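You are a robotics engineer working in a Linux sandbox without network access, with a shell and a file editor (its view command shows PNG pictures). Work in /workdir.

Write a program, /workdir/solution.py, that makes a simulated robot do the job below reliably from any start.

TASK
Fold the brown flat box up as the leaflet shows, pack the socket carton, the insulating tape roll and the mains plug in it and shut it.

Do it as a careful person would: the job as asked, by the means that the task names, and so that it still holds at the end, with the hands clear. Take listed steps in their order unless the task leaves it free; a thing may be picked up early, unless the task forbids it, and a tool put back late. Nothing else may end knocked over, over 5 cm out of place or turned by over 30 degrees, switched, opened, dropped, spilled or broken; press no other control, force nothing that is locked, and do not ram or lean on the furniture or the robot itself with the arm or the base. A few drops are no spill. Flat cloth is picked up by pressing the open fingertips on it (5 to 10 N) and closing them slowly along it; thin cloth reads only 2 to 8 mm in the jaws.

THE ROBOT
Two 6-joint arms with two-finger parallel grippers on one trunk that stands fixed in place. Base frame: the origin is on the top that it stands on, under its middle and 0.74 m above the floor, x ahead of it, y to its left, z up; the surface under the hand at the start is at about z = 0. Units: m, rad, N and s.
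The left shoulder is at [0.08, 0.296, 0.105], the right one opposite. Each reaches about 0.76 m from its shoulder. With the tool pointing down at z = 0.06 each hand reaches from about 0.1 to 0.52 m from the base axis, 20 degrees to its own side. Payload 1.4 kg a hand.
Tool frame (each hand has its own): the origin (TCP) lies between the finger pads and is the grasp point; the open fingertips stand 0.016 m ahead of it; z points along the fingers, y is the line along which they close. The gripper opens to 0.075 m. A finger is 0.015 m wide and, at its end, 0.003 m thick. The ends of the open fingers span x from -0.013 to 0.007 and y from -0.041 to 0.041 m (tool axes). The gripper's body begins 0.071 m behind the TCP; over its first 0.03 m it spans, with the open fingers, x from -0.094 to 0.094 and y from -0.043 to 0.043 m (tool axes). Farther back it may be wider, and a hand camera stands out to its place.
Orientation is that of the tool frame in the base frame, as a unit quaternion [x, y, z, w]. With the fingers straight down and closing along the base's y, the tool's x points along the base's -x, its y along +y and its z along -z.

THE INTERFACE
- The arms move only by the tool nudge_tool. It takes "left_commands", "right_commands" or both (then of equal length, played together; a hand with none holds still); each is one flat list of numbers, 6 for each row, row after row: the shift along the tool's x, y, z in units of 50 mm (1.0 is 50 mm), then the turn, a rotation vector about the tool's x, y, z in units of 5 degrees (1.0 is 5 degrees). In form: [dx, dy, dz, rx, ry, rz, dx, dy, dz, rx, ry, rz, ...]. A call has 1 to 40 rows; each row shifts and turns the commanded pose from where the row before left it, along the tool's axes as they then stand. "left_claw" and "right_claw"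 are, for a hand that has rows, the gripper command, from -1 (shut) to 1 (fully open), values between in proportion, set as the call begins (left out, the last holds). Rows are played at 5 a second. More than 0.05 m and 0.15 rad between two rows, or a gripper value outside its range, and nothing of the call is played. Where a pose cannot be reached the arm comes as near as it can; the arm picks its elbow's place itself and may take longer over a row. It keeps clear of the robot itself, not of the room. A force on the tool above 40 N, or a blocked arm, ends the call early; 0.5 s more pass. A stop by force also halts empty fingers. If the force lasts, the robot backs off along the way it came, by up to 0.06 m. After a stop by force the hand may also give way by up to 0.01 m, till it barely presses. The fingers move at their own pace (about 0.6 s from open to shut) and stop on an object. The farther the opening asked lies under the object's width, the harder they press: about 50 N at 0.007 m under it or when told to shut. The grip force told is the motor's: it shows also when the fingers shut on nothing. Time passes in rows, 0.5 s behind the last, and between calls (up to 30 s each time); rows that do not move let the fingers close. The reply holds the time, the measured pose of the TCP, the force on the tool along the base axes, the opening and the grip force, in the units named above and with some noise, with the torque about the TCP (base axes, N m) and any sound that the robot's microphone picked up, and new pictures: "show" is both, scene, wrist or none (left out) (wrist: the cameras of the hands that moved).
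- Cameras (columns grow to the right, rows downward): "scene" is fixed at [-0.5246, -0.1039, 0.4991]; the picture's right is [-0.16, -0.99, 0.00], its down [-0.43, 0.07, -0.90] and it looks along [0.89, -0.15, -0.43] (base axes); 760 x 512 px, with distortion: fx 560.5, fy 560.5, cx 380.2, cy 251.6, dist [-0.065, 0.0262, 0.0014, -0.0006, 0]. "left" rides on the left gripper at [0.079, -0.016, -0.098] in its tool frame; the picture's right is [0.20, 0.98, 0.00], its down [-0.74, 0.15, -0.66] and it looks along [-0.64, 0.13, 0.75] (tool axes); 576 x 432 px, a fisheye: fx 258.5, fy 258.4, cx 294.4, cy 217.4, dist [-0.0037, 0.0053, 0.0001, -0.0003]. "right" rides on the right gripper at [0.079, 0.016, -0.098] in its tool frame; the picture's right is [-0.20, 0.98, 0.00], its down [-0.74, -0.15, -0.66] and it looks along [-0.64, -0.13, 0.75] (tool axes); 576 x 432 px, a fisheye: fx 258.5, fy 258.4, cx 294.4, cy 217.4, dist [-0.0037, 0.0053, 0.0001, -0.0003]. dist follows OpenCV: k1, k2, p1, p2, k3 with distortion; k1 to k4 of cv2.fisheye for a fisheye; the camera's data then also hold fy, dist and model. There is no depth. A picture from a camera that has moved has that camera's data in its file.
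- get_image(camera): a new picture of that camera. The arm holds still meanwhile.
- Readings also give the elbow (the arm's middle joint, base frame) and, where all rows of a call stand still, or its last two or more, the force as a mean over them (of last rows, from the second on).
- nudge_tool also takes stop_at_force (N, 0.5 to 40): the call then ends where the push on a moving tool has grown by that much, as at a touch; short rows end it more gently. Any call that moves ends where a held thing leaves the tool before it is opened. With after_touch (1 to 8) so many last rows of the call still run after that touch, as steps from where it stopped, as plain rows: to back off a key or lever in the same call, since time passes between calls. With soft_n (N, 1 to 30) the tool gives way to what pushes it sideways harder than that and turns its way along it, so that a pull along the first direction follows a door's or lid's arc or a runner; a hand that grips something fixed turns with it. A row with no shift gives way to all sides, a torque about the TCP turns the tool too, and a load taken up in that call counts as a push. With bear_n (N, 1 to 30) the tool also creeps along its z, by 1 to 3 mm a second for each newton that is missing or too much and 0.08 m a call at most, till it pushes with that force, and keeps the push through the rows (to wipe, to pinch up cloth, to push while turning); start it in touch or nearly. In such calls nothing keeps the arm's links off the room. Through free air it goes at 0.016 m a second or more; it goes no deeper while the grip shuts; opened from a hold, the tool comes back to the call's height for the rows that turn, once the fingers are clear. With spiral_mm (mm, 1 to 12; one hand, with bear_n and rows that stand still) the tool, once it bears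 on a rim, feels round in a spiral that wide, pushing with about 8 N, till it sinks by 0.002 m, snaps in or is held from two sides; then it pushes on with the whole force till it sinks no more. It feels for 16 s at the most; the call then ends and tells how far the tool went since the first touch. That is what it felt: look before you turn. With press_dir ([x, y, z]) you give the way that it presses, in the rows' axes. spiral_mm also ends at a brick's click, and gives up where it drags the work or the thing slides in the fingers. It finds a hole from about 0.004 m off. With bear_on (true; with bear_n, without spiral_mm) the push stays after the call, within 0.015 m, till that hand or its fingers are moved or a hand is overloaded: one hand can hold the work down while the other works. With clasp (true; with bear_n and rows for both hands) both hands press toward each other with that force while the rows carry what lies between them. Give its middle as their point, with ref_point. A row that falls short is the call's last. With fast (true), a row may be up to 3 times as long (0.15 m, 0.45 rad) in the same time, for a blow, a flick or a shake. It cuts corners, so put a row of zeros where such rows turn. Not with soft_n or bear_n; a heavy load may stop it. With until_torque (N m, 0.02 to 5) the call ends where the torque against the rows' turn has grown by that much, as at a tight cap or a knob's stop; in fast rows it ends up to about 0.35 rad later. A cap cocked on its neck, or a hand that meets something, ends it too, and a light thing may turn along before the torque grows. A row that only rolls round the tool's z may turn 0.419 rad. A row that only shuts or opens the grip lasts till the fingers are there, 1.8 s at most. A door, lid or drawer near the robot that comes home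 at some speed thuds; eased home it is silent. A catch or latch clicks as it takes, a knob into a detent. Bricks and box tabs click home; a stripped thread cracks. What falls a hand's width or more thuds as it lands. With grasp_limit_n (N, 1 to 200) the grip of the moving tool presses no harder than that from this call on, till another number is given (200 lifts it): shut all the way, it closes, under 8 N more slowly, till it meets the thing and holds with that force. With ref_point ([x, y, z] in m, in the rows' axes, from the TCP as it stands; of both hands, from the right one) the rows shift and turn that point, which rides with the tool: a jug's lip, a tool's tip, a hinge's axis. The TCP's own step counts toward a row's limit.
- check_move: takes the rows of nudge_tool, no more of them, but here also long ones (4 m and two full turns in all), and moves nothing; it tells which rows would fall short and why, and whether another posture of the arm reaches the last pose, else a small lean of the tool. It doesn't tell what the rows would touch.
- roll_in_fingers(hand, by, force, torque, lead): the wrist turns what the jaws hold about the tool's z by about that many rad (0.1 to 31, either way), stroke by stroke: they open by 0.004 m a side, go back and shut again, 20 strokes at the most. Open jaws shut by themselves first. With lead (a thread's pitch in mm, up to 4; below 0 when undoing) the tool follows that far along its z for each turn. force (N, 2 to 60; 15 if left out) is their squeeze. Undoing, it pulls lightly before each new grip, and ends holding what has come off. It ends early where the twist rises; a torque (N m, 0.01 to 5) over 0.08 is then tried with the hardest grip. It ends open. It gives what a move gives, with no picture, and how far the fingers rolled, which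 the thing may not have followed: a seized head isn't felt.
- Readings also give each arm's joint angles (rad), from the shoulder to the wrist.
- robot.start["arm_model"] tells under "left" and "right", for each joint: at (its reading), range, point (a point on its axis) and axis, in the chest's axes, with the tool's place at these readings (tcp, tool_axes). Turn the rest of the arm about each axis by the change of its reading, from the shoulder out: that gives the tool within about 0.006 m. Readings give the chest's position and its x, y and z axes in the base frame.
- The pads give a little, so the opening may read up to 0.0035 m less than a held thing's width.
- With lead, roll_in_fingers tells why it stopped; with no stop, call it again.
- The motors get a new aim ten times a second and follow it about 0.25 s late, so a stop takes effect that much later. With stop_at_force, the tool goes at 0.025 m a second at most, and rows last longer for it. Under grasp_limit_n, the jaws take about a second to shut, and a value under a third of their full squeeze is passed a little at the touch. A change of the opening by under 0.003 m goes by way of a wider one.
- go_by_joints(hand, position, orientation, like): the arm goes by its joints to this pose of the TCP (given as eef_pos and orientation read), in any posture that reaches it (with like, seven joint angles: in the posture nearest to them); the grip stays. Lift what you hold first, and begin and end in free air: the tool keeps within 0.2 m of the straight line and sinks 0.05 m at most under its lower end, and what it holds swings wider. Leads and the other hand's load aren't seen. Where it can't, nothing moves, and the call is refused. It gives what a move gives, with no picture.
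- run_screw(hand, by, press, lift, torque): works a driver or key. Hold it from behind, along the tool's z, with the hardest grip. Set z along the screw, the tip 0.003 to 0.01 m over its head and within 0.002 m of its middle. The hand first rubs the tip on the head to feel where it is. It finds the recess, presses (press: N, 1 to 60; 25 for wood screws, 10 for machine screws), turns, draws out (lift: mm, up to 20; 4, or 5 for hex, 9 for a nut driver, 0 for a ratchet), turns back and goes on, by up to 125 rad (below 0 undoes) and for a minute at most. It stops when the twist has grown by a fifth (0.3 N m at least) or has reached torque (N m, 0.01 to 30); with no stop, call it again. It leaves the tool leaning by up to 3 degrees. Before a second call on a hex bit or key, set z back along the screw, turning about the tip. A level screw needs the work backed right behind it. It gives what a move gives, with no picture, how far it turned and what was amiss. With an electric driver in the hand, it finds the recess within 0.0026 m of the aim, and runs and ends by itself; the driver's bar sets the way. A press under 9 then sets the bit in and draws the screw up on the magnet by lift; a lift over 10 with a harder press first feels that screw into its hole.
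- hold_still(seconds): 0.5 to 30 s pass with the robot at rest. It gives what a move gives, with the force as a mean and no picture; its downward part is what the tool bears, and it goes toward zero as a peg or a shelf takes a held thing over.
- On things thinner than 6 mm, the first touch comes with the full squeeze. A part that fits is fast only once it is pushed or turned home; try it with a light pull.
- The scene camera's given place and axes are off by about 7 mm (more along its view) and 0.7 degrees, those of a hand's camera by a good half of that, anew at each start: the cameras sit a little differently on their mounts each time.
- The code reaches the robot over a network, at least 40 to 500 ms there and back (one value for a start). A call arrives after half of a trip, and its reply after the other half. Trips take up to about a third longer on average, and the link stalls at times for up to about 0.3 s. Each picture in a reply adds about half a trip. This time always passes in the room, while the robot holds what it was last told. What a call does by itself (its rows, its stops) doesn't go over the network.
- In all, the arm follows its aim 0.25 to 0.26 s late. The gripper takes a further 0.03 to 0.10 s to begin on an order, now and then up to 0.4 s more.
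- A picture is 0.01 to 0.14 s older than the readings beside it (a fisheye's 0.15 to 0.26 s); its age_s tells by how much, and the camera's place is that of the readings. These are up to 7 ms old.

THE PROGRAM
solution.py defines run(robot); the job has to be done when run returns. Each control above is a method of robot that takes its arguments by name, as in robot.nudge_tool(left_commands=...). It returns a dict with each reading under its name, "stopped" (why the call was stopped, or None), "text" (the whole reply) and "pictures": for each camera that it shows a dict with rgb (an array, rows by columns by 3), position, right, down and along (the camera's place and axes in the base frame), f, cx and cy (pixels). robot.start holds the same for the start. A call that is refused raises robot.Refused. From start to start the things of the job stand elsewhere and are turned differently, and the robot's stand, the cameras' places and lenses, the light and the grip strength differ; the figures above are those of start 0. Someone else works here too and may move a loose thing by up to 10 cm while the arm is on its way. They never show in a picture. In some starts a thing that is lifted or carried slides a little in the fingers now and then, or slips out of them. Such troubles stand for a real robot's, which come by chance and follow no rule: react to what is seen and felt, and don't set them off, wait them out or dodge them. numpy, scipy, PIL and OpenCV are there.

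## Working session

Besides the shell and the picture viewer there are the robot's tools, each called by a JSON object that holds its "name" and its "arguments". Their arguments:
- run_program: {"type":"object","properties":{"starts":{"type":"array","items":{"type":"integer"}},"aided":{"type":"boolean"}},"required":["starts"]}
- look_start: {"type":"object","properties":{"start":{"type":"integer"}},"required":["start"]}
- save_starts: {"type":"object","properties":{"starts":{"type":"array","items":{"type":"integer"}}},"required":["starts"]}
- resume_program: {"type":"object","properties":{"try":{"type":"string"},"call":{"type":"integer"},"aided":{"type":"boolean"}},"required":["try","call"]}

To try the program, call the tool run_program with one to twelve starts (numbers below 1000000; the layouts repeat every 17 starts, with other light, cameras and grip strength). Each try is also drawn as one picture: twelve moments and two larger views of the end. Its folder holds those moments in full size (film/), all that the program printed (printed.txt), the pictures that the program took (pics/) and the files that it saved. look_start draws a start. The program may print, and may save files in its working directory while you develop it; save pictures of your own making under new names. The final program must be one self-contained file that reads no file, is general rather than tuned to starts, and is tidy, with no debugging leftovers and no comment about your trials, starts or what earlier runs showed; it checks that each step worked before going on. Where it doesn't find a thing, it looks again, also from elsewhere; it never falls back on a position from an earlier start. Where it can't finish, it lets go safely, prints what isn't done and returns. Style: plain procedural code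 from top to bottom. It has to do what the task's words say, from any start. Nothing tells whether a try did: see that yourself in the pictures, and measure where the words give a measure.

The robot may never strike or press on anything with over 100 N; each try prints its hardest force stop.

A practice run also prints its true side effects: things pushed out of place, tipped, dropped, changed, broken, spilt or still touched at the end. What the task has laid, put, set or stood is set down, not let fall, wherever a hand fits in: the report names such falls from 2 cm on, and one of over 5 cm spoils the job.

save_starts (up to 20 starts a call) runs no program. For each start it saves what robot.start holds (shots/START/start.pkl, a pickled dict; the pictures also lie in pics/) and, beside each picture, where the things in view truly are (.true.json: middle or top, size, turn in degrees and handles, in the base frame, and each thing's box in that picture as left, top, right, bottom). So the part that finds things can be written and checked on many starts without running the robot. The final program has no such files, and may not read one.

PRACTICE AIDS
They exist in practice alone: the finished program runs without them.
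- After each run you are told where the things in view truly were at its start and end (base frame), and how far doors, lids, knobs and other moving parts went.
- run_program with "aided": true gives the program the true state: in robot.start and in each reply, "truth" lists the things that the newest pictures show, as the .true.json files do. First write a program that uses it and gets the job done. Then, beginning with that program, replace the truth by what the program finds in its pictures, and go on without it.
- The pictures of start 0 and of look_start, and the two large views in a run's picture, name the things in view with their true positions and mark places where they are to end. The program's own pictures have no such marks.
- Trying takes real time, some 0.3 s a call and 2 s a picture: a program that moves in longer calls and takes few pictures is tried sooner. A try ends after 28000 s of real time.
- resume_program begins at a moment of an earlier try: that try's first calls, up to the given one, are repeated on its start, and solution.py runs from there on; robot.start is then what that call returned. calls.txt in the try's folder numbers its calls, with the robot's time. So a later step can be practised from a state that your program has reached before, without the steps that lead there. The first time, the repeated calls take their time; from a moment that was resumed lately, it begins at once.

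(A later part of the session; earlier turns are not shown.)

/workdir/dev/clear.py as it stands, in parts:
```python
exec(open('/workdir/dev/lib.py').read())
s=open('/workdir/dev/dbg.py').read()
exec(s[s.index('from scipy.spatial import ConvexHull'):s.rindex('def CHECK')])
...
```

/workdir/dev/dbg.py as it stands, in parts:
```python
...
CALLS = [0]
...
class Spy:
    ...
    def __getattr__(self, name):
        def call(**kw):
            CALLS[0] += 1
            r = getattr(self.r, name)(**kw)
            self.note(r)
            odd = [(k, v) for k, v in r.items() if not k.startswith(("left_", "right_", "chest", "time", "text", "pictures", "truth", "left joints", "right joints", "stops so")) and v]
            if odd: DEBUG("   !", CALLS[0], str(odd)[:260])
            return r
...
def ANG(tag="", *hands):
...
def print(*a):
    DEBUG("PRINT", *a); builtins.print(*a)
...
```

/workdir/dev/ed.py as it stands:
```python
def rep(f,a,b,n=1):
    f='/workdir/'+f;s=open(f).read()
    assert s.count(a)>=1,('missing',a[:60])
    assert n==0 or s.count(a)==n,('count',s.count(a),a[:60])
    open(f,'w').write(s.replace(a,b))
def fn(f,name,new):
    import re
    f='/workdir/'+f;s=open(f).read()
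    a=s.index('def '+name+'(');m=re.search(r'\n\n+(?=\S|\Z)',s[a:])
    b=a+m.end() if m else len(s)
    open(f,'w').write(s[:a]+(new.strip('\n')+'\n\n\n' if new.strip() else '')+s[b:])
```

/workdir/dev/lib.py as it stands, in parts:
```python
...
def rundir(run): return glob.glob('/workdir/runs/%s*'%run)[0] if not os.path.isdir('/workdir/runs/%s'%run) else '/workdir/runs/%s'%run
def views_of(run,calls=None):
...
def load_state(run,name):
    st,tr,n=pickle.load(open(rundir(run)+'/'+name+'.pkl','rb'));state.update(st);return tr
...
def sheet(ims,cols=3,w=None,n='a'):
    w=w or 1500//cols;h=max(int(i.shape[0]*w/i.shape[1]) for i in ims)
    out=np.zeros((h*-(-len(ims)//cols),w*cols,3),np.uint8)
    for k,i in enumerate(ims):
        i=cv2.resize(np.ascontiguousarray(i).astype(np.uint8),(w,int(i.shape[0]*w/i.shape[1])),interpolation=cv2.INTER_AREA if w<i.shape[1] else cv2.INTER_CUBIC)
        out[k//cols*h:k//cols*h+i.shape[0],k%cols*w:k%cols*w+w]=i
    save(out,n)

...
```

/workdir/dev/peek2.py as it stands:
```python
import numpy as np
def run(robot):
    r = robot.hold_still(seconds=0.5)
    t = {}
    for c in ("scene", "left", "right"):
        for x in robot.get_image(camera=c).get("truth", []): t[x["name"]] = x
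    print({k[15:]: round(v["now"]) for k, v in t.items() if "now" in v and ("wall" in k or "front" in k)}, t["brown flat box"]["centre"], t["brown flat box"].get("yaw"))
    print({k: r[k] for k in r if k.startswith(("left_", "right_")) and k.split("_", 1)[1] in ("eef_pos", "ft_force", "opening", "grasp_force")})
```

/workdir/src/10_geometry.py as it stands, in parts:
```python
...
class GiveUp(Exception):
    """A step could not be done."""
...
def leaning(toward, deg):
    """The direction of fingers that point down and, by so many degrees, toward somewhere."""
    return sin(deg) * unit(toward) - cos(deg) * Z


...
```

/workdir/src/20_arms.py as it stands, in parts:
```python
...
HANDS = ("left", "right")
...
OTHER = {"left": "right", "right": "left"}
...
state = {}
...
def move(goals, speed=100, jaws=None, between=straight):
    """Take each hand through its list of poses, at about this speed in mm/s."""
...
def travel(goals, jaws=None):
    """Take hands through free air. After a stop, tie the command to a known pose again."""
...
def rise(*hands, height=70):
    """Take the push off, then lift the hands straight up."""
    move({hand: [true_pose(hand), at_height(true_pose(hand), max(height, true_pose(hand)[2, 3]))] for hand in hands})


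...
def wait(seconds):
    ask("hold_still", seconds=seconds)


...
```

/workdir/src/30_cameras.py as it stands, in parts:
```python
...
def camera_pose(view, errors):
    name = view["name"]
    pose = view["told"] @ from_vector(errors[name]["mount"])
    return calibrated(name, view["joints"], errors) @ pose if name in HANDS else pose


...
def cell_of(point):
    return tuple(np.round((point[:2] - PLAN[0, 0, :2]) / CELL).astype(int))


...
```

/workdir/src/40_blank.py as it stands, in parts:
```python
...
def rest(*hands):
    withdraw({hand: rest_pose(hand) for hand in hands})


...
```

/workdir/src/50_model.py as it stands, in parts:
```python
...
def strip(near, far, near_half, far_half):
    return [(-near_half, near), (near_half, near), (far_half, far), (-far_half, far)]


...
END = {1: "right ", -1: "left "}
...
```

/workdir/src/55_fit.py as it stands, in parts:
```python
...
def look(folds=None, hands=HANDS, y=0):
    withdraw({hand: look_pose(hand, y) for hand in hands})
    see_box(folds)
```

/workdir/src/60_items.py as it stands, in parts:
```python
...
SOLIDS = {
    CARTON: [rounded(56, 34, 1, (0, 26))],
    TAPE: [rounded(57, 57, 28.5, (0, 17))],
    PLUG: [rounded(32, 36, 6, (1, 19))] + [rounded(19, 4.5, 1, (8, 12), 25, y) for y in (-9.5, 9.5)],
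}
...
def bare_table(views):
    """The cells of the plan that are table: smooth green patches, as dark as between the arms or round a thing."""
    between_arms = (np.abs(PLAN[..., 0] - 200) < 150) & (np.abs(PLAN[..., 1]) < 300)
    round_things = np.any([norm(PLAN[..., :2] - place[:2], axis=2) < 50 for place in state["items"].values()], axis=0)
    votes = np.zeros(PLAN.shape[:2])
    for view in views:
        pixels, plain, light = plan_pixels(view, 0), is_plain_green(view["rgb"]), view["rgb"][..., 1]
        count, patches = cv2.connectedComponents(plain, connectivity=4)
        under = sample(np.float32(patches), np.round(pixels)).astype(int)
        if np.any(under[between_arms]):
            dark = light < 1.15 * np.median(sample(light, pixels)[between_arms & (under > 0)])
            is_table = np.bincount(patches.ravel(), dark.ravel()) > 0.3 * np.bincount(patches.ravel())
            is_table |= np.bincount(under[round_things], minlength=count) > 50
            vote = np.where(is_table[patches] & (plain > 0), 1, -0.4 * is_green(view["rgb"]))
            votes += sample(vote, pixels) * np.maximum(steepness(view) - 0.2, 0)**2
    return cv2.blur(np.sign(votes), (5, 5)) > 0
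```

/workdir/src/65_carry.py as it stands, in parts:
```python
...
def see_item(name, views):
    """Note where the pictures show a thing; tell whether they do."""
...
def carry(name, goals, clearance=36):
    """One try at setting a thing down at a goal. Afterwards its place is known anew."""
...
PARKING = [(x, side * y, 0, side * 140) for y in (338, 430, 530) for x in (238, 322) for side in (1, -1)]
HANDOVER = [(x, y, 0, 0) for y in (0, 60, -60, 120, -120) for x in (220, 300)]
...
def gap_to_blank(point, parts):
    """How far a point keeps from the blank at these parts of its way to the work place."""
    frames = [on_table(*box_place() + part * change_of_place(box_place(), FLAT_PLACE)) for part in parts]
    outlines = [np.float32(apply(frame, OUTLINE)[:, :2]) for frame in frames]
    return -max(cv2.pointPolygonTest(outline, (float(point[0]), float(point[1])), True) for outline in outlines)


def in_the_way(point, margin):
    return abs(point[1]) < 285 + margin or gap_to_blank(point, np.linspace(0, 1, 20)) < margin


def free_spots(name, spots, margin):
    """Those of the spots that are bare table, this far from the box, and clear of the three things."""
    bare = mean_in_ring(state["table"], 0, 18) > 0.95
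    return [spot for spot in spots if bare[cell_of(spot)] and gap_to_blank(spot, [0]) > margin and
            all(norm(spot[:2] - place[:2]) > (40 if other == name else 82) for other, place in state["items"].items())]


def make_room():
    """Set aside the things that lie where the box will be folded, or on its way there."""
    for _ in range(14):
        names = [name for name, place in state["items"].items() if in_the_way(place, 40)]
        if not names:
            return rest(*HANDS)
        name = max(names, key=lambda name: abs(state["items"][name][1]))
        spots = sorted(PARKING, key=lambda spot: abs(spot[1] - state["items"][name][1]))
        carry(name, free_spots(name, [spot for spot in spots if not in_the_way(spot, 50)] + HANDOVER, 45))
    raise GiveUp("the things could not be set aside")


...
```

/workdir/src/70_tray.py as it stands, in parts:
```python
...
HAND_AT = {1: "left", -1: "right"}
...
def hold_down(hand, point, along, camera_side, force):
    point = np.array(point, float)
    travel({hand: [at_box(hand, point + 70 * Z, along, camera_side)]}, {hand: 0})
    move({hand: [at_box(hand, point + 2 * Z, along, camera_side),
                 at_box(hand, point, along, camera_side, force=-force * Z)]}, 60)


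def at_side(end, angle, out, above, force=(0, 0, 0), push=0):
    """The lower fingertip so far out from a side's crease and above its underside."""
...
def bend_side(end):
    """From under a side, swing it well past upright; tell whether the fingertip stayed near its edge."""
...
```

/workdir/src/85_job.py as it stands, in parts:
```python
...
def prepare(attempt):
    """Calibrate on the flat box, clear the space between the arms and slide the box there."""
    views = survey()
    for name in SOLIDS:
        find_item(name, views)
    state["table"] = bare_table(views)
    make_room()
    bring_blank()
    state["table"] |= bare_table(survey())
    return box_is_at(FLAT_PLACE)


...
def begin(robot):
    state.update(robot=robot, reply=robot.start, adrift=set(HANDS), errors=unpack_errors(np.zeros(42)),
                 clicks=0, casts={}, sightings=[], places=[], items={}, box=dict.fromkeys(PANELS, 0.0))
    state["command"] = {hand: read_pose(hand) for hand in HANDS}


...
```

View /workdir/v/a.png

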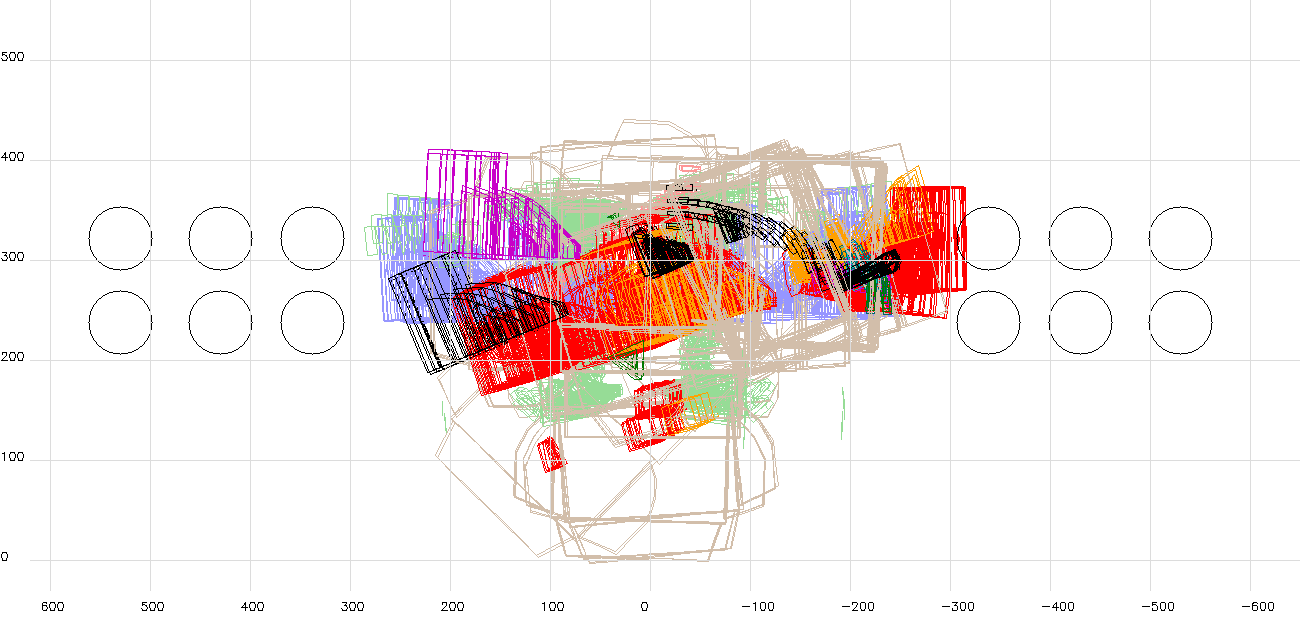

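```bash
cd /workdir && sed -n 44,52p runs/103_start111/calls.txt; cat dev/lib.py; cat dev/reg.py; ls runs/103_start111
```

```text
44 72.9 s nudge_tool
45 74.9 s nudge_tool
46 76.7 s nudge_tool
47 79.3 s nudge_tool
48 79.7 s check_move
49 83.1 s nudge_tool
50 83.3 s get_image
51 85.5 s nudge_tool
52 87.3 s nudge_tool
import glob,pickle,sys,json,time,os
from PIL import Image
for f in sorted(glob.glob('/workdir/src/[1-8]*.py')): exec(compile(open(f).read(),f,'exec'))
np.set_printoptions(precision=2,suppress=True,linewidth=200)
def DEBUG(*a): print(*a)
state.update({"errors":unpack_errors(np.zeros(42)),"command":{h:np.eye(4) for h in HANDS}})
def rundir(run): return glob.glob('/workdir/runs/%s*'%run)[0] if not os.path.isdir('/workdir/runs/%s'%run) else '/workdir/runs/%s'%run
def views_of(run,calls=None):
    run=rundir(run);out=[];state['casts']={}
    with open(run+'/views.pkl','rb') as f:
        while True:
            try: out.append(pickle.load(f))
            except EOFError: break
    files=sorted(glob.glob(run+'/pics/*.png'),key=lambda p:int(os.path.basename(p).split('_')[0]))
    for v in out[::-1]:
        v['file']=files.pop() if v['call'] else '%s/pics/000_%s.png'%(run,v['name'])
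        assert v['name'] in os.path.basename(v['file'])
    out=[v for v in out if calls is None or v['call'] in calls]
    for v in out:
        v['raw']=np.array(Image.open(v['file']).convert('RGB'))
        v['rgb']=without_cast(v['name'],cv2.GaussianBlur(v['raw'].astype(np.float32),(0,0),0.7)); v.update(card_maps(v['rgb']))
    return out
def load_state(run,name):
    st,tr,n=pickle.load(open(rundir(run)+'/'+name+'.pkl','rb'));state.update(st);return tr
def tplace(tr):
    b=tr['brown flat box'];return np.array([1000*b['centre'][0],1000*b['centre'][1],b['yaw']])
def save(im,n='a'): Image.fromarray(np.asarray(im).astype(np.uint8)).save(f'/workdir/v/{n}.png')
def sheet(ims,cols=3,w=None,n='a'):
    w=w or 1500//cols;h=max(int(i.shape[0]*w/i.shape[1]) for i in ims)
    out=np.zeros((h*-(-len(ims)//cols),w*cols,3),np.uint8)
    for k,i in enumerate(ims):
        i=cv2.resize(np.ascontiguousarray(i).astype(np.uint8),(w,int(i.shape[0]*w/i.shape[1])),interpolation=cv2.INTER_AREA if w<i.shape[1] else cv2.INTER_CUBIC)
        out[k//cols*h:k//cols*h+i.shape[0],k%cols*w:k%cols*w+w]=i
    save(out,n)

TN={n:"brown flat box "+{"left wing":"left lid wing","right wing":"right lid wing","flap":"lid flap"}.get(n,n) for n in PANELS if n!="floor"}
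AB={"left side": "Ls", "right side": "Rs", "left front ear": "Lf", "right front ear": "Rf", "left back ear": "Lb", "right back ear": "Rb","front wall": "fw", "wall top": "wt", "inner wall": "iw", "back wall": "bw", "lid": "lid", "left wing": "Lw", "right wing": "Rw", "flap": "fl","x":"x","y":"y","yaw":"yaw"}
def tbox(tr,G=np.eye(4)):
    F=G@on_table(*tplace(tr))
    return dict(zip(PLACE,(*F[:2,3],heading(F[:3,0]))),**{n:tr[t]['now'] if t in tr else 0 for n,t in TN.items()})
def draw(v,box,col=(255,255,0),im=None):
    im=v['raw'].copy() if im is None else im
    poses=on_table(box['x'],box['y'],box['yaw'])@np.array(list(panel_poses(box).values())[1:])
    for P,r in zip(poses,RINGS): cv2.polylines(im,[np.round(8*project(v,apply(P,r[1]))).astype(np.int32)],True,col,1,cv2.LINE_AA,3)
    return im
exec(open('/workdir/dev/lib.py').read())
def DEBUG(*a): pass
SC={}
def ITEM(n,s): SC[n]=s
TNM={CARTON:CARTON,TAPE:"insulating tape roll",PLUG:PLUG}
runs={}
for d in sorted(glob.glob('/workdir/runs/'+sys.argv[1])):
    if os.path.exists(d+'/views.pkl') and os.path.exists(d+'/m0.pkl') and len(glob.glob(d+'/m*.pkl'))>1: runs[d.split('start')[1]]=os.path.basename(d)
for r in runs.values():
    log=open(rundir(r)+'/log.txt').read().splitlines()
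    n=[int(l.split()[1]) for l in log if l.startswith('  item')]
    if not n: continue
    m=sorted(int(os.path.basename(p)[1:-4]) for p in glob.glob(rundir(r)+'/m*.pkl'))[1]
    load_state(r,'m%d'%m);vs=views_of(r,range(1,n[0]+1));state['items']={}
    tr=vs[-1]['truth']
    if not tr: continue
    p,s=find_footprint(vs[:3],[OUTLINE],range(0,360,3))
    out=r+' blank %.2f %s'%(s,change_of_place(tplace(tr),p).round())
    vs=[dict(v,pose=camera_pose(v,state['errors'])) for v in vs[3:]]
    for name in SOLIDS:
        if see_item(name,vs):
            t=tr.get(TNM[name]);e=state['items'][name]-np.r_[1000*np.array(t['centre'][:2]),t['yaw']] if t else np.zeros(3)
            out+=' | %s %.2f %.0f %.0f'%(name.split()[-1],SC[name],norm(e[:2]),wrap(2*e[2])/2*(name!=TAPE))
        else: out+=' | %s UNSEEN'%name
    print(out,flush=True)
calls.txt
film
film.png
log.txt
m0.pkl
m123.pkl
m145.pkl
m167.pkl
m199.pkl
m211.pkl
m226.pkl
m241.pkl
m256.pkl
m271.pkl
m296.pkl
pics
printed.txt
solution.py
views.pkl
```

```bash
cd /workdir && cat > dev/tab2.py <<'E'
exec(open('/workdir/dev/lib.py').read())
def DEBUG(*a): pass
def ITEM(n,s): pass
ims=[]
for r in sys.argv[1:]:
    log=open(rundir(r)+'/log.txt').read().splitlines()
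    n=[int(l.split()[1]) for l in log if l.startswith('  item')]
    m=sorted(int(os.path.basename(p)[1:-4]) for p in glob.glob(rundir(r)+'/m*.pkl'))[1]
    load_state(r,'m%d'%m);vs=views_of(r,range(1,n[0]+1));state['items']={};T2=state['table']
    vs=[dict(v,pose=camera_pose(v,state['errors'])) for v in vs[3:]]
    for name in SOLIDS: see_item(name,vs)
    T=bare_table(vs)
    im=np.dstack([T*200,T2*200,T*200]).astype(np.uint8)
    im=cv2.resize(im,None,fx=2,fy=2,interpolation=cv2.INTER_NEAREST)
    for s in PARKING: cv2.circle(im,tuple(int(2*c) for c in cell_of(np.array(s))[::-1]),8,(255,0,0))
    for s in state['items'].values(): cv2.circle(im,tuple(int(2*c) for c in cell_of(np.array(s))[::-1]),8,(0,0,255),-1)
    ims.append(im[60:380][::-1,::-1])
sheet(ims,3)
E
python3 dev/tab2.py 103_start111 091_start43 103_start109 103_start104 103_start110 107_start112 107_start113 096_start48 096_start47 096_start33 091_start37 091_start39
```

```text
(no output)
```

View /workdir/v/a.png

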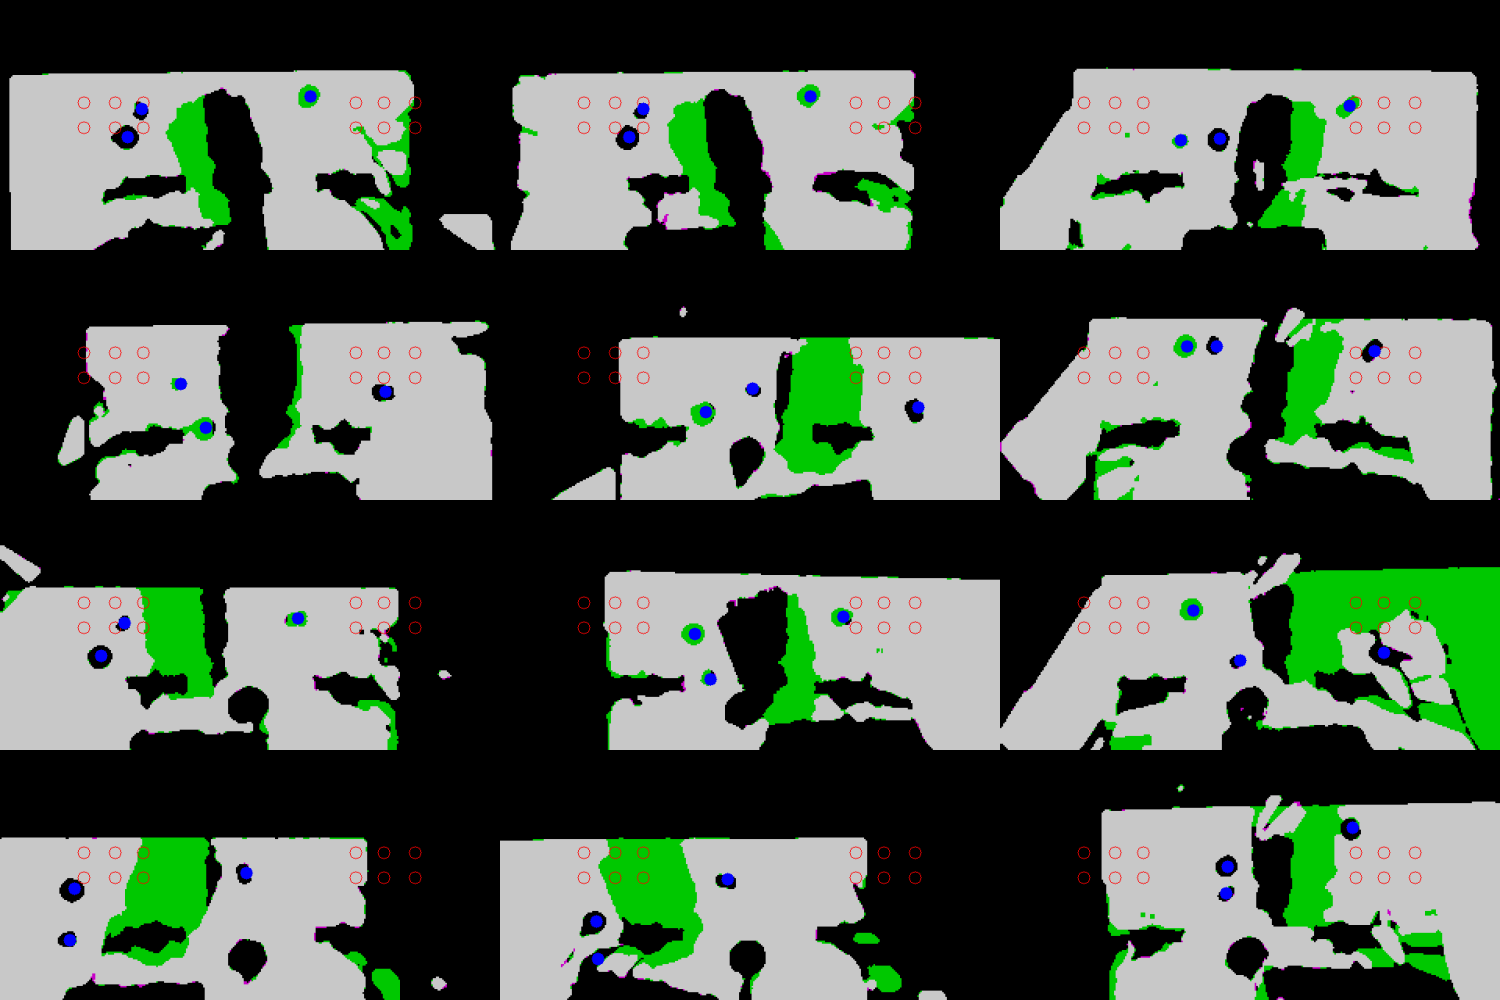

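```bash
cd /workdir && ./sec 107_start113 'fold_side|fold_ears' 190; grep -vE "nudge_tool$|get_image$|hold_still$|check_move$" runs/102_start109/calls.txt; grep -vE "nudge_tool$|get_image$|hold_still$|check_move$" runs/103_start109/calls.txt;  grep "^MARK" runs/103_start109/log.txt; grep -h " ear l" runs/09[0-6]*/log.txt runs/10[37]*/log.txt | grep -oE "(L|R)(f|b)=1[0-9][0-9]" | sort | uniq -c | awk '{printf "%s×%s ", $2,$1}'
```

```text
MARK fold_side(1, 0) 112 t 196.3
117 push l[129 -0 19.0] F[10 -1 -0] o34.1 |   
118 lift l[111 -1 54.4] F[5 -3 0] o34.0 | Rs=52  
121 bend 30 out 36.2 at 29 l[117 1 33.1] F[5 -5 -5] o34.0 | Rs=29  
122 bend 55 out 35.6 at 51 l[108 1 43.7] F[0 4 -1] o34.3 | Rs=52  
123 bend 80 out 32.1 at 72 l[94 1 45.6] F[6 -7 -3] o34.3 | Rs=73  
124 bend 110 out 32.4 at 104 l[74 1 45.1] F[4 1 -1] o34.2 | Rs=106  
125 bend 148 out 31.9 at 135 l[57 2 34.1] F[6 2 4] o33.7 | Rs=138 Rf=-6 Rb=-6  
134 fit [263.4  12.3  93.7] err [ 0.7 -0.2  0.1] Rs=84(83)
MARK fold_side(-1, 0) 134 t 268.7
139 push r[-129 -1 20.0] F[-11 -5 -3] o34.5 | Rs=83 Rf=-1 Rb=-1  
140 lift r[-109 2 56.1] F[-1 -1 -0] o33.9 | Ls=19  
143 bend 30 out 37.7 at 26 r[-119 -1 32.4] F[-0 -1 -3] o34.0 | Ls=26  
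144 bend 55 out 35.8 at 48 r[-109 -1 42.6] F[-4 -3 -2] o34.3 | Ls=48  
145 bend 80 out 33.8 at 71 r[-94 -1 47.2] F[-6 -3 -3] o34.3 | Ls=71  
146 bend 110 out 31.9 at 100 r[-76 -0 45.0] F[-5 -1 0] o33.8 | Ls=102  
147 bend 148 out 31.1 at 133 r[-58 -0 34.5] F[-6 2 7] o33.9 | Ls=137 Lf=-4 Lb=-4  
156 fit [263.9  12.1  93.7] err [ 1.1 -0.4  0.1] Ls=86(82)
MARK fold_ears(0,) 156 t 335.7
161 ear l[58 -50 7.7] F[1 -3 0] o0.2 r[-34 94 2.6] F[-3 1 21] o0.0 | Ls=82 Rs=93 Lf=-1? Rf=94 Lb=-1 off [-4.  4.  2.] tilt 1
168 ear l[69 24 10.6] F[1 1 -1] o0.2 r[-34 -90 3.1] F[-3 3 19] o0.0 | Rs=81 Rf=54 Rb=154 off [-4.  4.  2.] 
175 ear l[33 93 3.5] F[2 1 20] o0.2 r[-66 -33 8.0] F[0 -0 -0] o0.0 | Ls=78 Lf=146 Rb=92 off [-4.  4.  2.] 
182 ear l[33 -90 3.4] F[0 1 20] o0.2 r[-70 24 9.8] F[-2 1 -2] o0.0 | Lf=87 Rf=51 Lb=162 off [-4.  4.  2.] 
188 fit [261.1  15.7  95.7] err [ 1.4 -1.8  0.1] Rf=1(51) Rb=87(91) Lf=88(87) Lb=94(97) Ls=85(80) Rs=79(80)
MARK fold_ears(1,) 188 t 450.8
193 ear l[65 -30 8.0] F[0 -0 1] o0.2 r[-36 95 2.4] F[-3 1 22] o0.0 | Rf=141 Lb=97  
199 fit [260.2  16.8  96.1] err [ 0.4 -0.6  0.5] Rf=92(84) Rb=89(91) Lf=88(87) Lb=94(97) Ls=84(80) Rs=81(80)
2 2.8 s go_by_joints
4 4.8 s go_by_joints
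197 359.9 s go_by_joints
199 361.9 s go_by_joints
2 2.8 s go_by_joints
4 4.8 s go_by_joints
316 632.8 s go_by_joints
318 634.8 s go_by_joints
MARK prepare(0,) 0 t 0.0
MARK fold_side(1, 0) 165 t 245.1
MARK fold_side(-1, 0) 187 t 313.7
MARK fold_ears(0,) 209 t 375.5
MARK turn_box(0,) 241 t 481.8
MARK crease_front(0,) 253 t 504.6
MARK lock_front(0,) 288 t 578.1
MARK raise_lid(0,) 323 t 637.2
MARK fold_tab('right wing', 0) 338 t 665.0
MARK fold_tab('left wing', 0) 353 t 721.9
MARK fold_tab('flap', 0) 368 t 780.3
MARK pack(0,) 383 t 835.8
MARK shut(0,) 459 t 934.9
MARK end 506 t 1049.3
Lb=152×1 Lb=153×2 Lb=154×3 Lb=155×7 Lb=156×6 Lb=157×2 Lb=158×6 Lb=159×1 Lb=160×2 Lb=162×2 Lf=140×1 Lf=141×2 Lf=142×4 Lf=143×5 Lf=144×6 Lf=145×4 Lf=146×2 Lf=147×4 Lf=148×1 Lf=150×1 Rb=152×4 Rb=153×2 Rb=154×3 Rb=155×5 Rb=156×7 Rb=157×8 Rb=158×2 Rb=160×1 Rf=138×1 Rf=140×3 Rf=141×3 Rf=142×4 Rf=143×8 Rf=144×4 Rf=145×5 Rf=146×4 
```

```bash
cd /workdir && awk '{printf "%s:%s:%s ", $1,$2,substr($4,1,2)} NR%14==0{print ""}' runs/102_start109/calls.txt | sed -n 10,17p; echo; awk '{printf "%s:%s:%s ", $1,$2,substr($4,1,2)} NR%14==0{print ""}' runs/103_start109/calls.txt | sed -n 14,18p; cp dev/peek2.py solution.py
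```

```text
127:190.3:nu 128:190.4:ge 129:192.9:nu 130:193.0:ge 131:195.5:nu 132:195.6:ge 133:199.1:nu 134:203.8:nu 135:203.9:ge 136:206.6:nu 137:206.6:ge 138:209.3:nu 139:209.4:ge 140:213.3:nu 
141:213.4:ge 142:216.5:nu 143:216.6:ge 144:218.9:nu 145:219.0:ge 146:221.3:nu 147:221.3:ge 148:224.4:nu 149:224.6:ge 150:227.0:nu 151:227.1:ge 152:230.6:nu 153:231.8:nu 154:231.9:ge 
155:232.1:ge 156:232.3:ge 157:244.5:nu 158:246.5:nu 159:249.9:nu 160:251.3:nu 161:253.3:nu 162:255.0:nu 163:257.0:nu 164:258.0:nu 165:259.0:nu 166:260.0:nu 167:261.0:nu 168:262.0:nu 
169:263.2:nu 170:288.8:ho 171:290.8:nu 172:292.0:nu 173:294.3:nu 174:298.1:nu 175:299.3:nu 176:299.4:ge 177:299.7:ge 178:299.8:ge 179:304.9:nu 180:307.5:nu 181:310.9:nu 182:312.3:nu 
183:314.3:nu 184:315.9:nu 185:317.9:nu 186:319.0:nu 187:319.9:nu 188:320.9:nu 189:322.5:nu 190:323.5:nu 191:324.8:nu 192:350.4:ho 193:352.4:nu 194:353.6:nu 195:355.3:nu 196:359.1:nu 
197:359.9:go 198:361.1:ho 199:361.9:go 200:363.1:ho 201:364.4:nu 202:364.4:ge 203:364.6:ge 204:364.8:ge 205:372.8:nu 206:375.4:nu 207:378.9:nu 208:380.3:nu 209:382.3:nu 210:384.0:nu 
211:386.0:nu 212:387.1:nu 213:388.2:nu 214:389.2:nu 215:390.2:nu 216:391.2:nu 217:392.4:nu 218:418.0:ho 219:420.0:nu 220:421.6:nu 221:423.9:nu 222:427.5:nu 223:428.8:nu 224:428.8:ge 
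225:429.0:ge 226:429.2:ge 227:432.9:nu 228:434.5:nu 229:437.5:nu 230:441.8:nu 231:450.3:ho 232:453.4:nu 233:455.4:nu 234:457.6:nu 235:459.4:nu 236:462.4:nu 237:466.8:nu 238:475.4:ho 

183:312.5:nu 184:313.7:nu 185:313.8:ge 186:314.1:ge 187:314.3:ge 188:319.8:nu 189:322.2:nu 190:325.6:nu 191:327.0:nu 192:329.0:nu 193:331.1:nu 194:333.1:nu 195:334.1:nu 196:335.1:nu 
197:336.1:nu 198:337.1:nu 199:338.2:nu 200:339.4:nu 201:365.0:ho 202:367.0:nu 203:368.2:nu 204:370.4:nu 205:374.3:nu 206:375.5:nu 207:375.6:ge 208:375.9:ge 209:376.1:ge 210:379.9:nu 
211:381.5:nu 212:384.3:nu 213:388.6:nu 214:397.2:ho 215:400.3:nu 216:402.3:nu 217:404.6:nu 218:406.4:nu 219:409.6:nu 220:413.8:nu 221:422.4:ho 222:426.2:nu 223:428.4:nu 224:429.6:nu 
225:431.6:nu 226:434.5:nu 227:438.7:nu 228:447.3:ho 229:450.4:nu 230:452.4:nu 231:454.6:nu 232:456.4:nu 233:459.4:nu 234:463.7:nu 235:472.3:ho 236:476.1:nu 237:478.3:nu 238:481.8:nu 
239:481.9:ge 240:482.1:ge 241:482.2:ge 242:488.5:nu 243:489.7:nu 244:491.3:nu 245:494.5:nu 246:497.8:nu 247:499.4:nu 248:500.8:nu 249:503.0:nu 250:504.6:nu 251:504.7:ge 252:504.9:ge 
```

{"name": "resume_program", "arguments": {"try": "102_start109", "call": 194, "aided": true}}

```text
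start 109: the program ran to its end; ended at 355 s after 4 calls; force stops 1, the hardest at 40 N; side effects: spares box is still touched; picture: runs/108_start109/film.png
truly, at the start (base frame, m): brown flat box middle [0.168, -0.098, 0.002], turned 78.0 degrees; socket carton middle [0.299, -0.312, 0.013], turned 133.0 degrees; brown flat box inside top [0.166, -0.097, 0.003], turned 78.0 degrees; insulating tape roll middle [0.193, 0.096, 0.009], turned -62.0 degrees; mains plug middle [0.187, 0.22, 0.01], turned 124.0 degrees; brown flat box left front ear middle [0.23, -0.227, 0.002], turned to -0.0 degrees (shut 90.0, open 0.0); brown flat box inner wall middle [0.301, -0.125, 0.002], turned to 0.0 degrees (shut 90.0, open 0.0); brown flat box wall top middle [0.276, -0.12, 0.002], turned to 0.0 degrees (shut 90.0, open 0.0); brown flat box front wall middle [0.251, -0.115, 0.002], turned to 0.0 degrees (shut 90.0, open 0.0); brown flat box left side middle [0.145, -0.21, 0.002], turned to -0.0 degrees (shut 90.0, open 0.0); brown flat box right front ear middle [0.276, -0.003, 0.002], turned to 0.0 degrees (shut 90.0, open 0.0); brown flat box right side middle [0.191, 0.014, 0.002], turned to -0.0 degrees (shut 90.0, open 0.0); brown flat box left back ear middle [0.063, -0.193, 0.002], turned to 0.0 degrees (shut 90.0, open 0.0); brown flat box back wall middle [0.085, -0.081, 0.002], turned to -0.0 degrees (shut 90.0, open 0.0); brown flat box right back ear middle [0.109, 0.031, 0.002], turned to 0.0 degrees (shut 90.0, open 0.0); brown flat box left lid wing middle [-0.015, -0.166, 0.002], turned to 0.0 degrees (shut 90.0, open 0.0)
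truly, at the end (base frame, m): brown flat box middle [0.247, 0.016, 0.002], turned 86.0 degrees; socket carton middle [0.231, -0.337, 0.013], turned -140.0 degrees; brown flat box inside top [0.245, 0.016, 0.003], turned 86.0 degrees; insulating tape roll middle [0.311, 0.336, 0.009], turned -50.0 degrees; mains plug middle [0.224, 0.341, 0.01], turned 140.0 degrees; brown flat box left side middle [0.239, -0.097, 0.007], turned to 14.4 degrees (shut 90.0, open 0.0); brown flat box right side middle [0.253, 0.111, 0.024], turned to 82.6 degrees (shut 90.0, open 0.0); brown flat box back wall middle [0.163, 0.022, 0.002], turned to 0.0 degrees (shut 90.0, open 0.0); brown flat box front wall middle [0.331, 0.011, 0.002], turned to 0.0 degrees (shut 90.0, open 0.0); brown flat box wall top middle [0.357, 0.009, 0.002], turned to -0.0 degrees (shut 90.0, open 0.0); brown flat box left back ear middle [0.156, -0.091, 0.007], turned to 0.3 degrees (shut 90.0, open 0.0); brown flat box right back ear middle [0.17, 0.117, 0.024], turned to -0.7 degrees (shut 90.0, open 0.0); brown flat box left front ear middle [0.326, -0.103, 0.007], turned to 0.1 degrees (shut 90.0, open 0.0); brown flat box right front ear middle [0.34, 0.105, 0.024], turned to -0.7 degrees (shut 90.0, open 0.0); brown flat box inner wall middle [0.382, 0.007, 0.002], turned to -0.0 degrees (shut 90.0, open 0.0); brown flat box lid middle [0.084, 0.027, 0.002], turned to -0.0 degrees (shut 90.0, open 0.0)
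truly, parts that move: brown flat box left front ear turns from 90 (shut) to 0 (open) degrees: -0 at the start, -0 to 0.1 on the way, 0.1 at the end; brown flat box inner wall turns from 90 (shut) to 0 (open) degrees: 0 at the start, 0 to 0 on the way, -0 at the end; brown flat box wall top turns from 90 (shut) to 0 (open) degrees: 0 at the start, 0 to 0 on the way, -0 at the end; brown flat box front wall turns from 90 (shut) to 0 (open) degrees: 0 at the start, 0 to 0.2 on the way, 0 at the end; brown flat box left side turns from 90 (shut) to 0 (open) degrees: -0 at the start, -0 to 14.4 on the way, 14.4 at the end; brown flat box right front ear turns from 90 (shut) to 0 (open) degrees: 0 at the start, -9.9 to 0 on the way, -0.7 at the end; brown flat box right side turns from 90 (shut) to 0 (open) degrees: -0 at the start, -0 to 139.2 on the way, 82.6 at the end; brown flat box left back ear turns from 90 (shut) to 0 (open) degrees: 0 at the start, 0 to 0.3 on the way, 0.3 at the end
{'back wall': 0, 'front wall': 0, 'wall top': 0, 'left front ear': 0, 'right front ear': -1, 'inner wall': 0} [0.247, 0.016, 0.002] 86.0
{'left_eef_pos': [0.2473, 0.0326, 0.0209], 'left_ft_force': [-0.7, 1.0, 3.0], 'left_opening': 0.0, 'left_grasp_force': 0.1, 'right_eef_pos': [0.2367, -0.1523, 0.0669], 'right_ft_force': [-1.1, 1.9, -0.2], 'right_opening': 0.0339, 'right_grasp_force': 0.1}
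```

{"name": "resume_program", "arguments": {"try": "102_start109", "call": 188, "aided": true}}

```text
start 109: the program ran to its end; ended at 323 s after 4 calls; force stops 1, the hardest at 40 N; side effects: spares box is still touched; picture: runs/109_start109/film.png
truly, at the start (base frame, m): brown flat box middle [0.168, -0.098, 0.002], turned 78.0 degrees; socket carton middle [0.299, -0.312, 0.013], turned 133.0 degrees; brown flat box inside top [0.166, -0.097, 0.003], turned 78.0 degrees; insulating tape roll middle [0.193, 0.096, 0.009], turned -62.0 degrees; mains plug middle [0.187, 0.22, 0.01], turned 124.0 degrees; brown flat box left front ear middle [0.23, -0.227, 0.002], turned to -0.0 degrees (shut 90.0, open 0.0); brown flat box inner wall middle [0.301, -0.125, 0.002], turned to 0.0 degrees (shut 90.0, open 0.0); brown flat box wall top middle [0.276, -0.12, 0.002], turned to 0.0 degrees (shut 90.0, open 0.0); brown flat box front wall middle [0.251, -0.115, 0.002], turned to 0.0 degrees (shut 90.0, open 0.0); brown flat box left side middle [0.145, -0.21, 0.002], turned to -0.0 degrees (shut 90.0, open 0.0); brown flat box right front ear middle [0.276, -0.003, 0.002], turned to 0.0 degrees (shut 90.0, open 0.0); brown flat box right side middle [0.191, 0.014, 0.002], turned to -0.0 degrees (shut 90.0, open 0.0); brown flat box left back ear middle [0.063, -0.193, 0.002], turned to 0.0 degrees (shut 90.0, open 0.0); brown flat box back wall middle [0.085, -0.081, 0.002], turned to -0.0 degrees (shut 90.0, open 0.0); brown flat box right back ear middle [0.109, 0.031, 0.002], turned to 0.0 degrees (shut 90.0, open 0.0); brown flat box left lid wing middle [-0.015, -0.166, 0.002], turned to 0.0 degrees (shut 90.0, open 0.0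)
truly, at the end (base frame, m): brown flat box middle [0.245, 0.006, 0.002], turned 86.0 degrees; socket carton middle [0.231, -0.337, 0.013], turned -140.0 degrees; brown flat box inside top [0.243, 0.006, 0.003], turned 86.0 degrees; insulating tape roll middle [0.311, 0.336, 0.009], turned -50.0 degrees; mains plug middle [0.224, 0.341, 0.01], turned 140.0 degrees; brown flat box left side middle [0.237, -0.108, 0.006], turned to 10.5 degrees (shut 90.0, open 0.0); brown flat box right side middle [0.251, 0.1, 0.024], turned to 82.8 degrees (shut 90.0, open 0.0); brown flat box back wall middle [0.161, 0.011, 0.002], turned to 0.1 degrees (shut 90.0, open 0.0); brown flat box left back ear middle [0.154, -0.102, 0.006], turned to 0.3 degrees (shut 90.0, open 0.0); brown flat box front wall middle [0.329, 0.0, 0.002], turned to 0.2 degrees (shut 90.0, open 0.0); brown flat box left front ear middle [0.324, -0.114, 0.006], turned to 0.1 degrees (shut 90.0, open 0.0); brown flat box right back ear middle [0.168, 0.106, 0.024], turned to -0.7 degrees (shut 90.0, open 0.0); brown flat box wall top middle [0.355, -0.002, 0.002], turned to -0.0 degrees (shut 90.0, open 0.0); brown flat box right front ear middle [0.338, 0.094, 0.024], turned to -0.7 degrees (shut 90.0, open 0.0); brown flat box inner wall middle [0.38, -0.004, 0.002], turned to -0.0 degrees (shut 90.0, open 0.0); brown flat box lid middle [0.082, 0.017, 0.002], turned to -0.1 degrees (shut 90.0, open 0.0)
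truly, parts that move: brown flat box left front ear turns from 90 (shut) to 0 (open) degrees: -0 at the start, -0 to 0.1 on the way, 0.1 at the end; brown flat box inner wall turns from 90 (shut) to 0 (open) degrees: 0 at the start, 0 to 0 on the way, -0 at the end; brown flat box wall top turns from 90 (shut) to 0 (open) degrees: 0 at the start, 0 to 0 on the way, -0 at the end; brown flat box front wall turns from 90 (shut) to 0 (open) degrees: 0 at the start, 0 to 0.2 on the way, 0.2 at the end; brown flat box left side turns from 90 (shut) to 0 (open) degrees: -0 at the start, -0 to 10.5 on the way, 10.5 at the end; brown flat box right front ear turns from 90 (shut) to 0 (open) degrees: 0 at the start, -9.9 to 0 on the way, -0.7 at the end; brown flat box right side turns from 90 (shut) to 0 (open) degrees: -0 at the start, -0 to 139.2 on the way, 82.8 at the end; brown flat box left back ear turns from 90 (shut) to 0 (open) degrees: 0 at the start, 0 to 0.3 on the way, 0.3 at the end
{'back wall': 0, 'front wall': 0, 'left front ear': 0, 'wall top': 0, 'right front ear': -1, 'inner wall': 0} [0.245, 0.006, 0.002] 86.0
{'left_eef_pos': [0.2431, 0.0309, 0.0211], 'left_ft_force': [0.9, 0.8, 2.1], 'left_opening': 0.0, 'left_grasp_force': 0.1, 'right_eef_pos': [0.2362, -0.1422, 0.0302], 'right_ft_force': [-1.1, -0.9, -0.3], 'right_opening': 0.0339, 'right_grasp_force': 0.1}
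```

```bash
cd /workdir && python3 - <<'E'
import sys; sys.path.insert(0,'dev')
from ed import rep, fn
fn('src/70_tray.py','fold_side','''def lift_side(end, push):
    """Push on a flat side's edge and lift it by friction; tell whether the robot played all of that."""
    hand = HAND_AT[end]
    way_in = [at_side(end, 0, out, 2.7, (force, 0, -down)) for out, force, down in ((52, 0, 2.5), (41.5, 2, 2), (45.5, push, 2))]
    way_up = [at_side(end, angle, 45.5, 2, (force, 0, up))
              for angle, force, up in ((10, push, 2), (25, 0.9 * push, 2), (45, 6, 0), (60, 3, 0))]
    way_back = [at_side(end, 45, 45.5, 2), at_side(end, 30, 58, 2), at_side(end, 0, 52, 6)]
    return move({hand: way_in}, 40) and move({hand: way_up}, 60) and move({hand: way_back}, 60)


def fold_side(end, attempt):
    """Lift a side so that it stays a little up; then get under it, bend it over and let the crease set."""
    hand, name = HAND_AT[end], END[end] + "side"
    travel({hand: [at_side(end, 0, 60, 70)]}, {hand: 34})
    hold_down(OTHER[hand], [-15 * end, 0, 4], leaning(end * X, 25), Y, 24 + attempt)
    move({hand: [at_side(end, 0, 56, 6)]})
    ANG("hold", *HANDS)
    is_up = state["box"][name] > 15 and attempt % 2 == 0
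    if (is_up or lift_side(end, 17 + 2 * attempt)) and bend_side(end):
        wait(25)
        move({hand: [at_side(end, angle, 35, -2) for angle in np.linspace(140, 55, 6)]}, 60)
    move({hand: [at_side(end, 35, 65, 0)]}, 60)
    rise(*HANDS)
    state["box"][name] = 84
    look({name: 90})
    return state["box"][name] > 60
''')
rep('src/60_items.py','''    return cv2.blur(np.sign(votes), (5, 5)) > 0
''','''    return cv2.morphologyEx(cv2.blur(np.sign(votes), (5, 5)), cv2.MORPH_CLOSE, np.ones((7, 7))) > 0
''')
fn('src/65_carry.py','in_the_way','''def under_hands(point, margin):
    """Whether a point lies where the hands work low over the table."""
    return -285 - 50 * (point[0] > 310 - margin) - margin < point[1] < 285 + margin


def in_the_way(point, margin):
    return under_hands(point, margin) or gap_to_blank(point, np.linspace(0, 1, 20)) < margin
''')
fn('src/65_carry.py','make_room','''def make_room(hinders):
    """Set aside the things that hinder."""
    for _ in range(14):
        names = [name for name, place in state["items"].items() if hinders(place, 40)]
        if not names:
            return rest(*HANDS)
        name = max(names, key=lambda name: abs(state["items"][name][1]))
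        spots = sorted(PARKING, key=lambda spot: abs(spot[1] - state["items"][name][1]))
        carry(name, free_spots(name, [spot for spot in spots if not hinders(spot, 50)] + HANDOVER, 45))
    raise GiveUp("the things could not be set aside")
''')
rep('src/85_job.py','''    state["table"] = bare_table(views)
    make_room()''','''    state["table"] |= bare_table(views)
    make_room(in_the_way)''')
rep('src/85_job.py','''clicks=0, casts={}, sightings=[], places=[], items={}, box''','''clicks=0, casts={}, sightings=[], places=[], table=False, items={}, box''')
rep('dev/dbg.py','''            if odd: DEBUG''','''            big = [(h, r[h + "_ft_force"]) for h in HANDS if norm(r.get(h + "_ft_force", 0)) > 29]
            if big: DEBUG("   F", CALLS[0], "%.0f" % norm(big[0][1]), big, [f.name for f in traceback.extract_stack()[-7:-4]])
            if odd: DEBUG''')
E
sed -n 36,66p src/70_tray.py; grep -h "   ~" runs/0[89]*/log.txt runs/10[37]*/log.txt | grep -v "flat box" | awk '{z1=$(NF>0?0:0)} {print}' | python3 -c "
import sys,re
for l in sys.stdin:
    a=re.findall(r'\[([^]]*)\]',l); p,q=[eval(x) for x in a[:2]]
    if p[2]<0.02 and q[2]<0.02 and abs(p[2]-q[2])<0.0015 and p[2] in (0.013,0.009,0.01): print(l.strip())
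" | head -40
```

```text
        if out < 18:
            return False
    return True


def lift_side(end, push):
    """Push on a flat side's edge and lift it by friction; tell whether the robot played all of that."""
    hand = HAND_AT[end]
    way_in = [at_side(end, 0, out, 2.7, (force, 0, -down)) for out, force, down in ((52, 0, 2.5), (41.5, 2, 2), (45.5, push, 2))]
    way_up = [at_side(end, angle, 45.5, 2, (force, 0, up))
              for angle, force, up in ((10, push, 2), (25, 0.9 * push, 2), (45, 6, 0), (60, 3, 0))]
    way_back = [at_side(end, 45, 45.5, 2), at_side(end, 30, 58, 2), at_side(end, 0, 52, 6)]
    return move({hand: way_in}, 40) and move({hand: way_up}, 60) and move({hand: way_back}, 60)


def fold_side(end, attempt):
    """Lift a side so that it stays a little up; then get under it, bend it over and let the crease set."""
    hand, name = HAND_AT[end], END[end] + "side"
    travel({hand: [at_side(end, 0, 60, 70)]}, {hand: 34})
    hold_down(OTHER[hand], [-15 * end, 0, 4], leaning(end * X, 25), Y, 24 + attempt)
    move({hand: [at_side(end, 0, 56, 6)]})
    ANG("hold", *HANDS)
    is_up = state["box"][name] > 15 and attempt % 2 == 0
    if (is_up or lift_side(end, 17 + 2 * attempt)) and bend_side(end):
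        wait(25)
        move({hand: [at_side(end, angle, 35, -2) for angle in np.linspace(140, 55, 6)]}, 60)
    move({hand: [at_side(end, 35, 65, 0)]}, 60)
    rise(*HANDS)
    state["box"][name] = 84
    look({name: 90})
    return state["box"][name] > 60
~ 427 mains plug [0.291, -0.013, 0.013] -> [0.293, -0.112, 0.013]
~ 379 mains plug [0.31, -0.013, 0.013] -> [0.305, -0.118, 0.013]
~ 421 mains plug [0.293, -0.012, 0.013] -> [0.298, -0.106, 0.013]
~ 381 mains plug [0.306, -0.013, 0.013] -> [0.302, -0.114, 0.014]
~ 367 mains plug [0.29, -0.009, 0.013] -> [0.297, -0.105, 0.013]
~ 402 mains plug [0.296, -0.009, 0.013] -> [0.304, -0.096, 0.013]
~ 373 insulating tape roll [0.306, 0.335, 0.009] -> [0.257, 0.268, 0.009]
~ 402 mains plug [0.298, -0.016, 0.013] -> [0.297, -0.119, 0.013]
~ 411 mains plug [0.307, -0.012, 0.013] -> [0.309, -0.109, 0.013]
~ 363 mains plug [0.298, -0.015, 0.013] -> [0.279, 0.04, 0.013]
~ 364 mains plug [0.307, -0.018, 0.013] -> [0.305, -0.12, 0.014] 1
~ 59 mains plug [0.232, 0.222, 0.01] -> [0.197, 0.169, 0.01]
~ 405 mains plug [0.298, -0.014, 0.013] -> [0.302, -0.11, 0.013]
~ 376 mains plug [0.305, -0.018, 0.013] -> [0.306, -0.118, 0.014] 1
~ 55 socket carton [0.341, -0.213, 0.013] -> [0.367, -0.149, 0.013]
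~ 446 mains plug [0.299, -0.056, 0.013] -> [0.262, -0.115, 0.013]
~ 428 mains plug [0.244, 0.336, 0.01] -> [0.204, 0.277, 0.01]
~ 484 mains plug [0.292, -0.068, 0.013] -> [0.254, -0.132, 0.013]
~ 433 mains plug [0.292, -0.068, 0.013] -> [0.246, -0.132, 0.014]
~ 92 mains plug [0.14, 0.195, 0.01] -> [0.204, 0.206, 0.01]
~ 465 mains plug [0.284, -0.073, 0.013] -> [0.243, -0.12, 0.014]
~ 445 mains plug [0.296, -0.075, 0.013] -> [0.254, -0.131, 0.013]
~ 427 mains plug [0.28, -0.056, 0.013] -> [0.253, -0.117, 0.013]
~ 59 mains plug [0.172, 0.09, 0.01] -> [0.134, 0.036, 0.01]
~ 428 mains plug [0.293, 0.047, 0.013] -> [0.355, -0.085, 0.014]
~ 414 mains plug [0.301, 0.047, 0.013] -> [0.357, -0.093, 0.013]
~ 433 mains plug [0.306, 0.05, 0.013] -> [0.359, -0.097, 0.014]
~ 483 mains plug [0.28, 0.051, 0.013] -> [0.348, -0.079, 0.014]
~ 451 mains plug [0.3, 0.052, 0.013] -> [0.358, -0.091, 0.013]
~ 405 mains plug [0.295, 0.343, 0.01] -> [0.244, 0.347, 0.01]
~ 442 mains plug [0.285, 0.045, 0.013] -> [0.348, -0.081, 0.013]
~ 431 mains plug [0.299, 0.042, 0.013] -> [0.355, -0.092, 0.014]
~ 453 mains plug [0.293, -0.052, 0.013] -> [0.259, -0.118, 0.013]
~ 445 mains plug [0.287, -0.054, 0.013] -> [0.259, -0.118, 0.013]
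~ 430 mains plug [0.301, 0.053, 0.013] -> [0.358, -0.091, 0.013]
~ 435 mains plug [0.297, -0.051, 0.013] -> [0.267, -0.116, 0.014] 1
~ 450 mains plug [0.3, 0.044, 0.013] -> [0.354, -0.096, 0.013]
~ 434 mains plug [0.289, 0.047, 0.013] -> [0.349, -0.086, 0.014]
~ 455 mains plug [0.308, 0.049, 0.013] -> [0.365, -0.085, 0.013]
~ 462 mains plug [0.303, 0.042, 0.013] -> [0.359, -0.096, 0.013]
```

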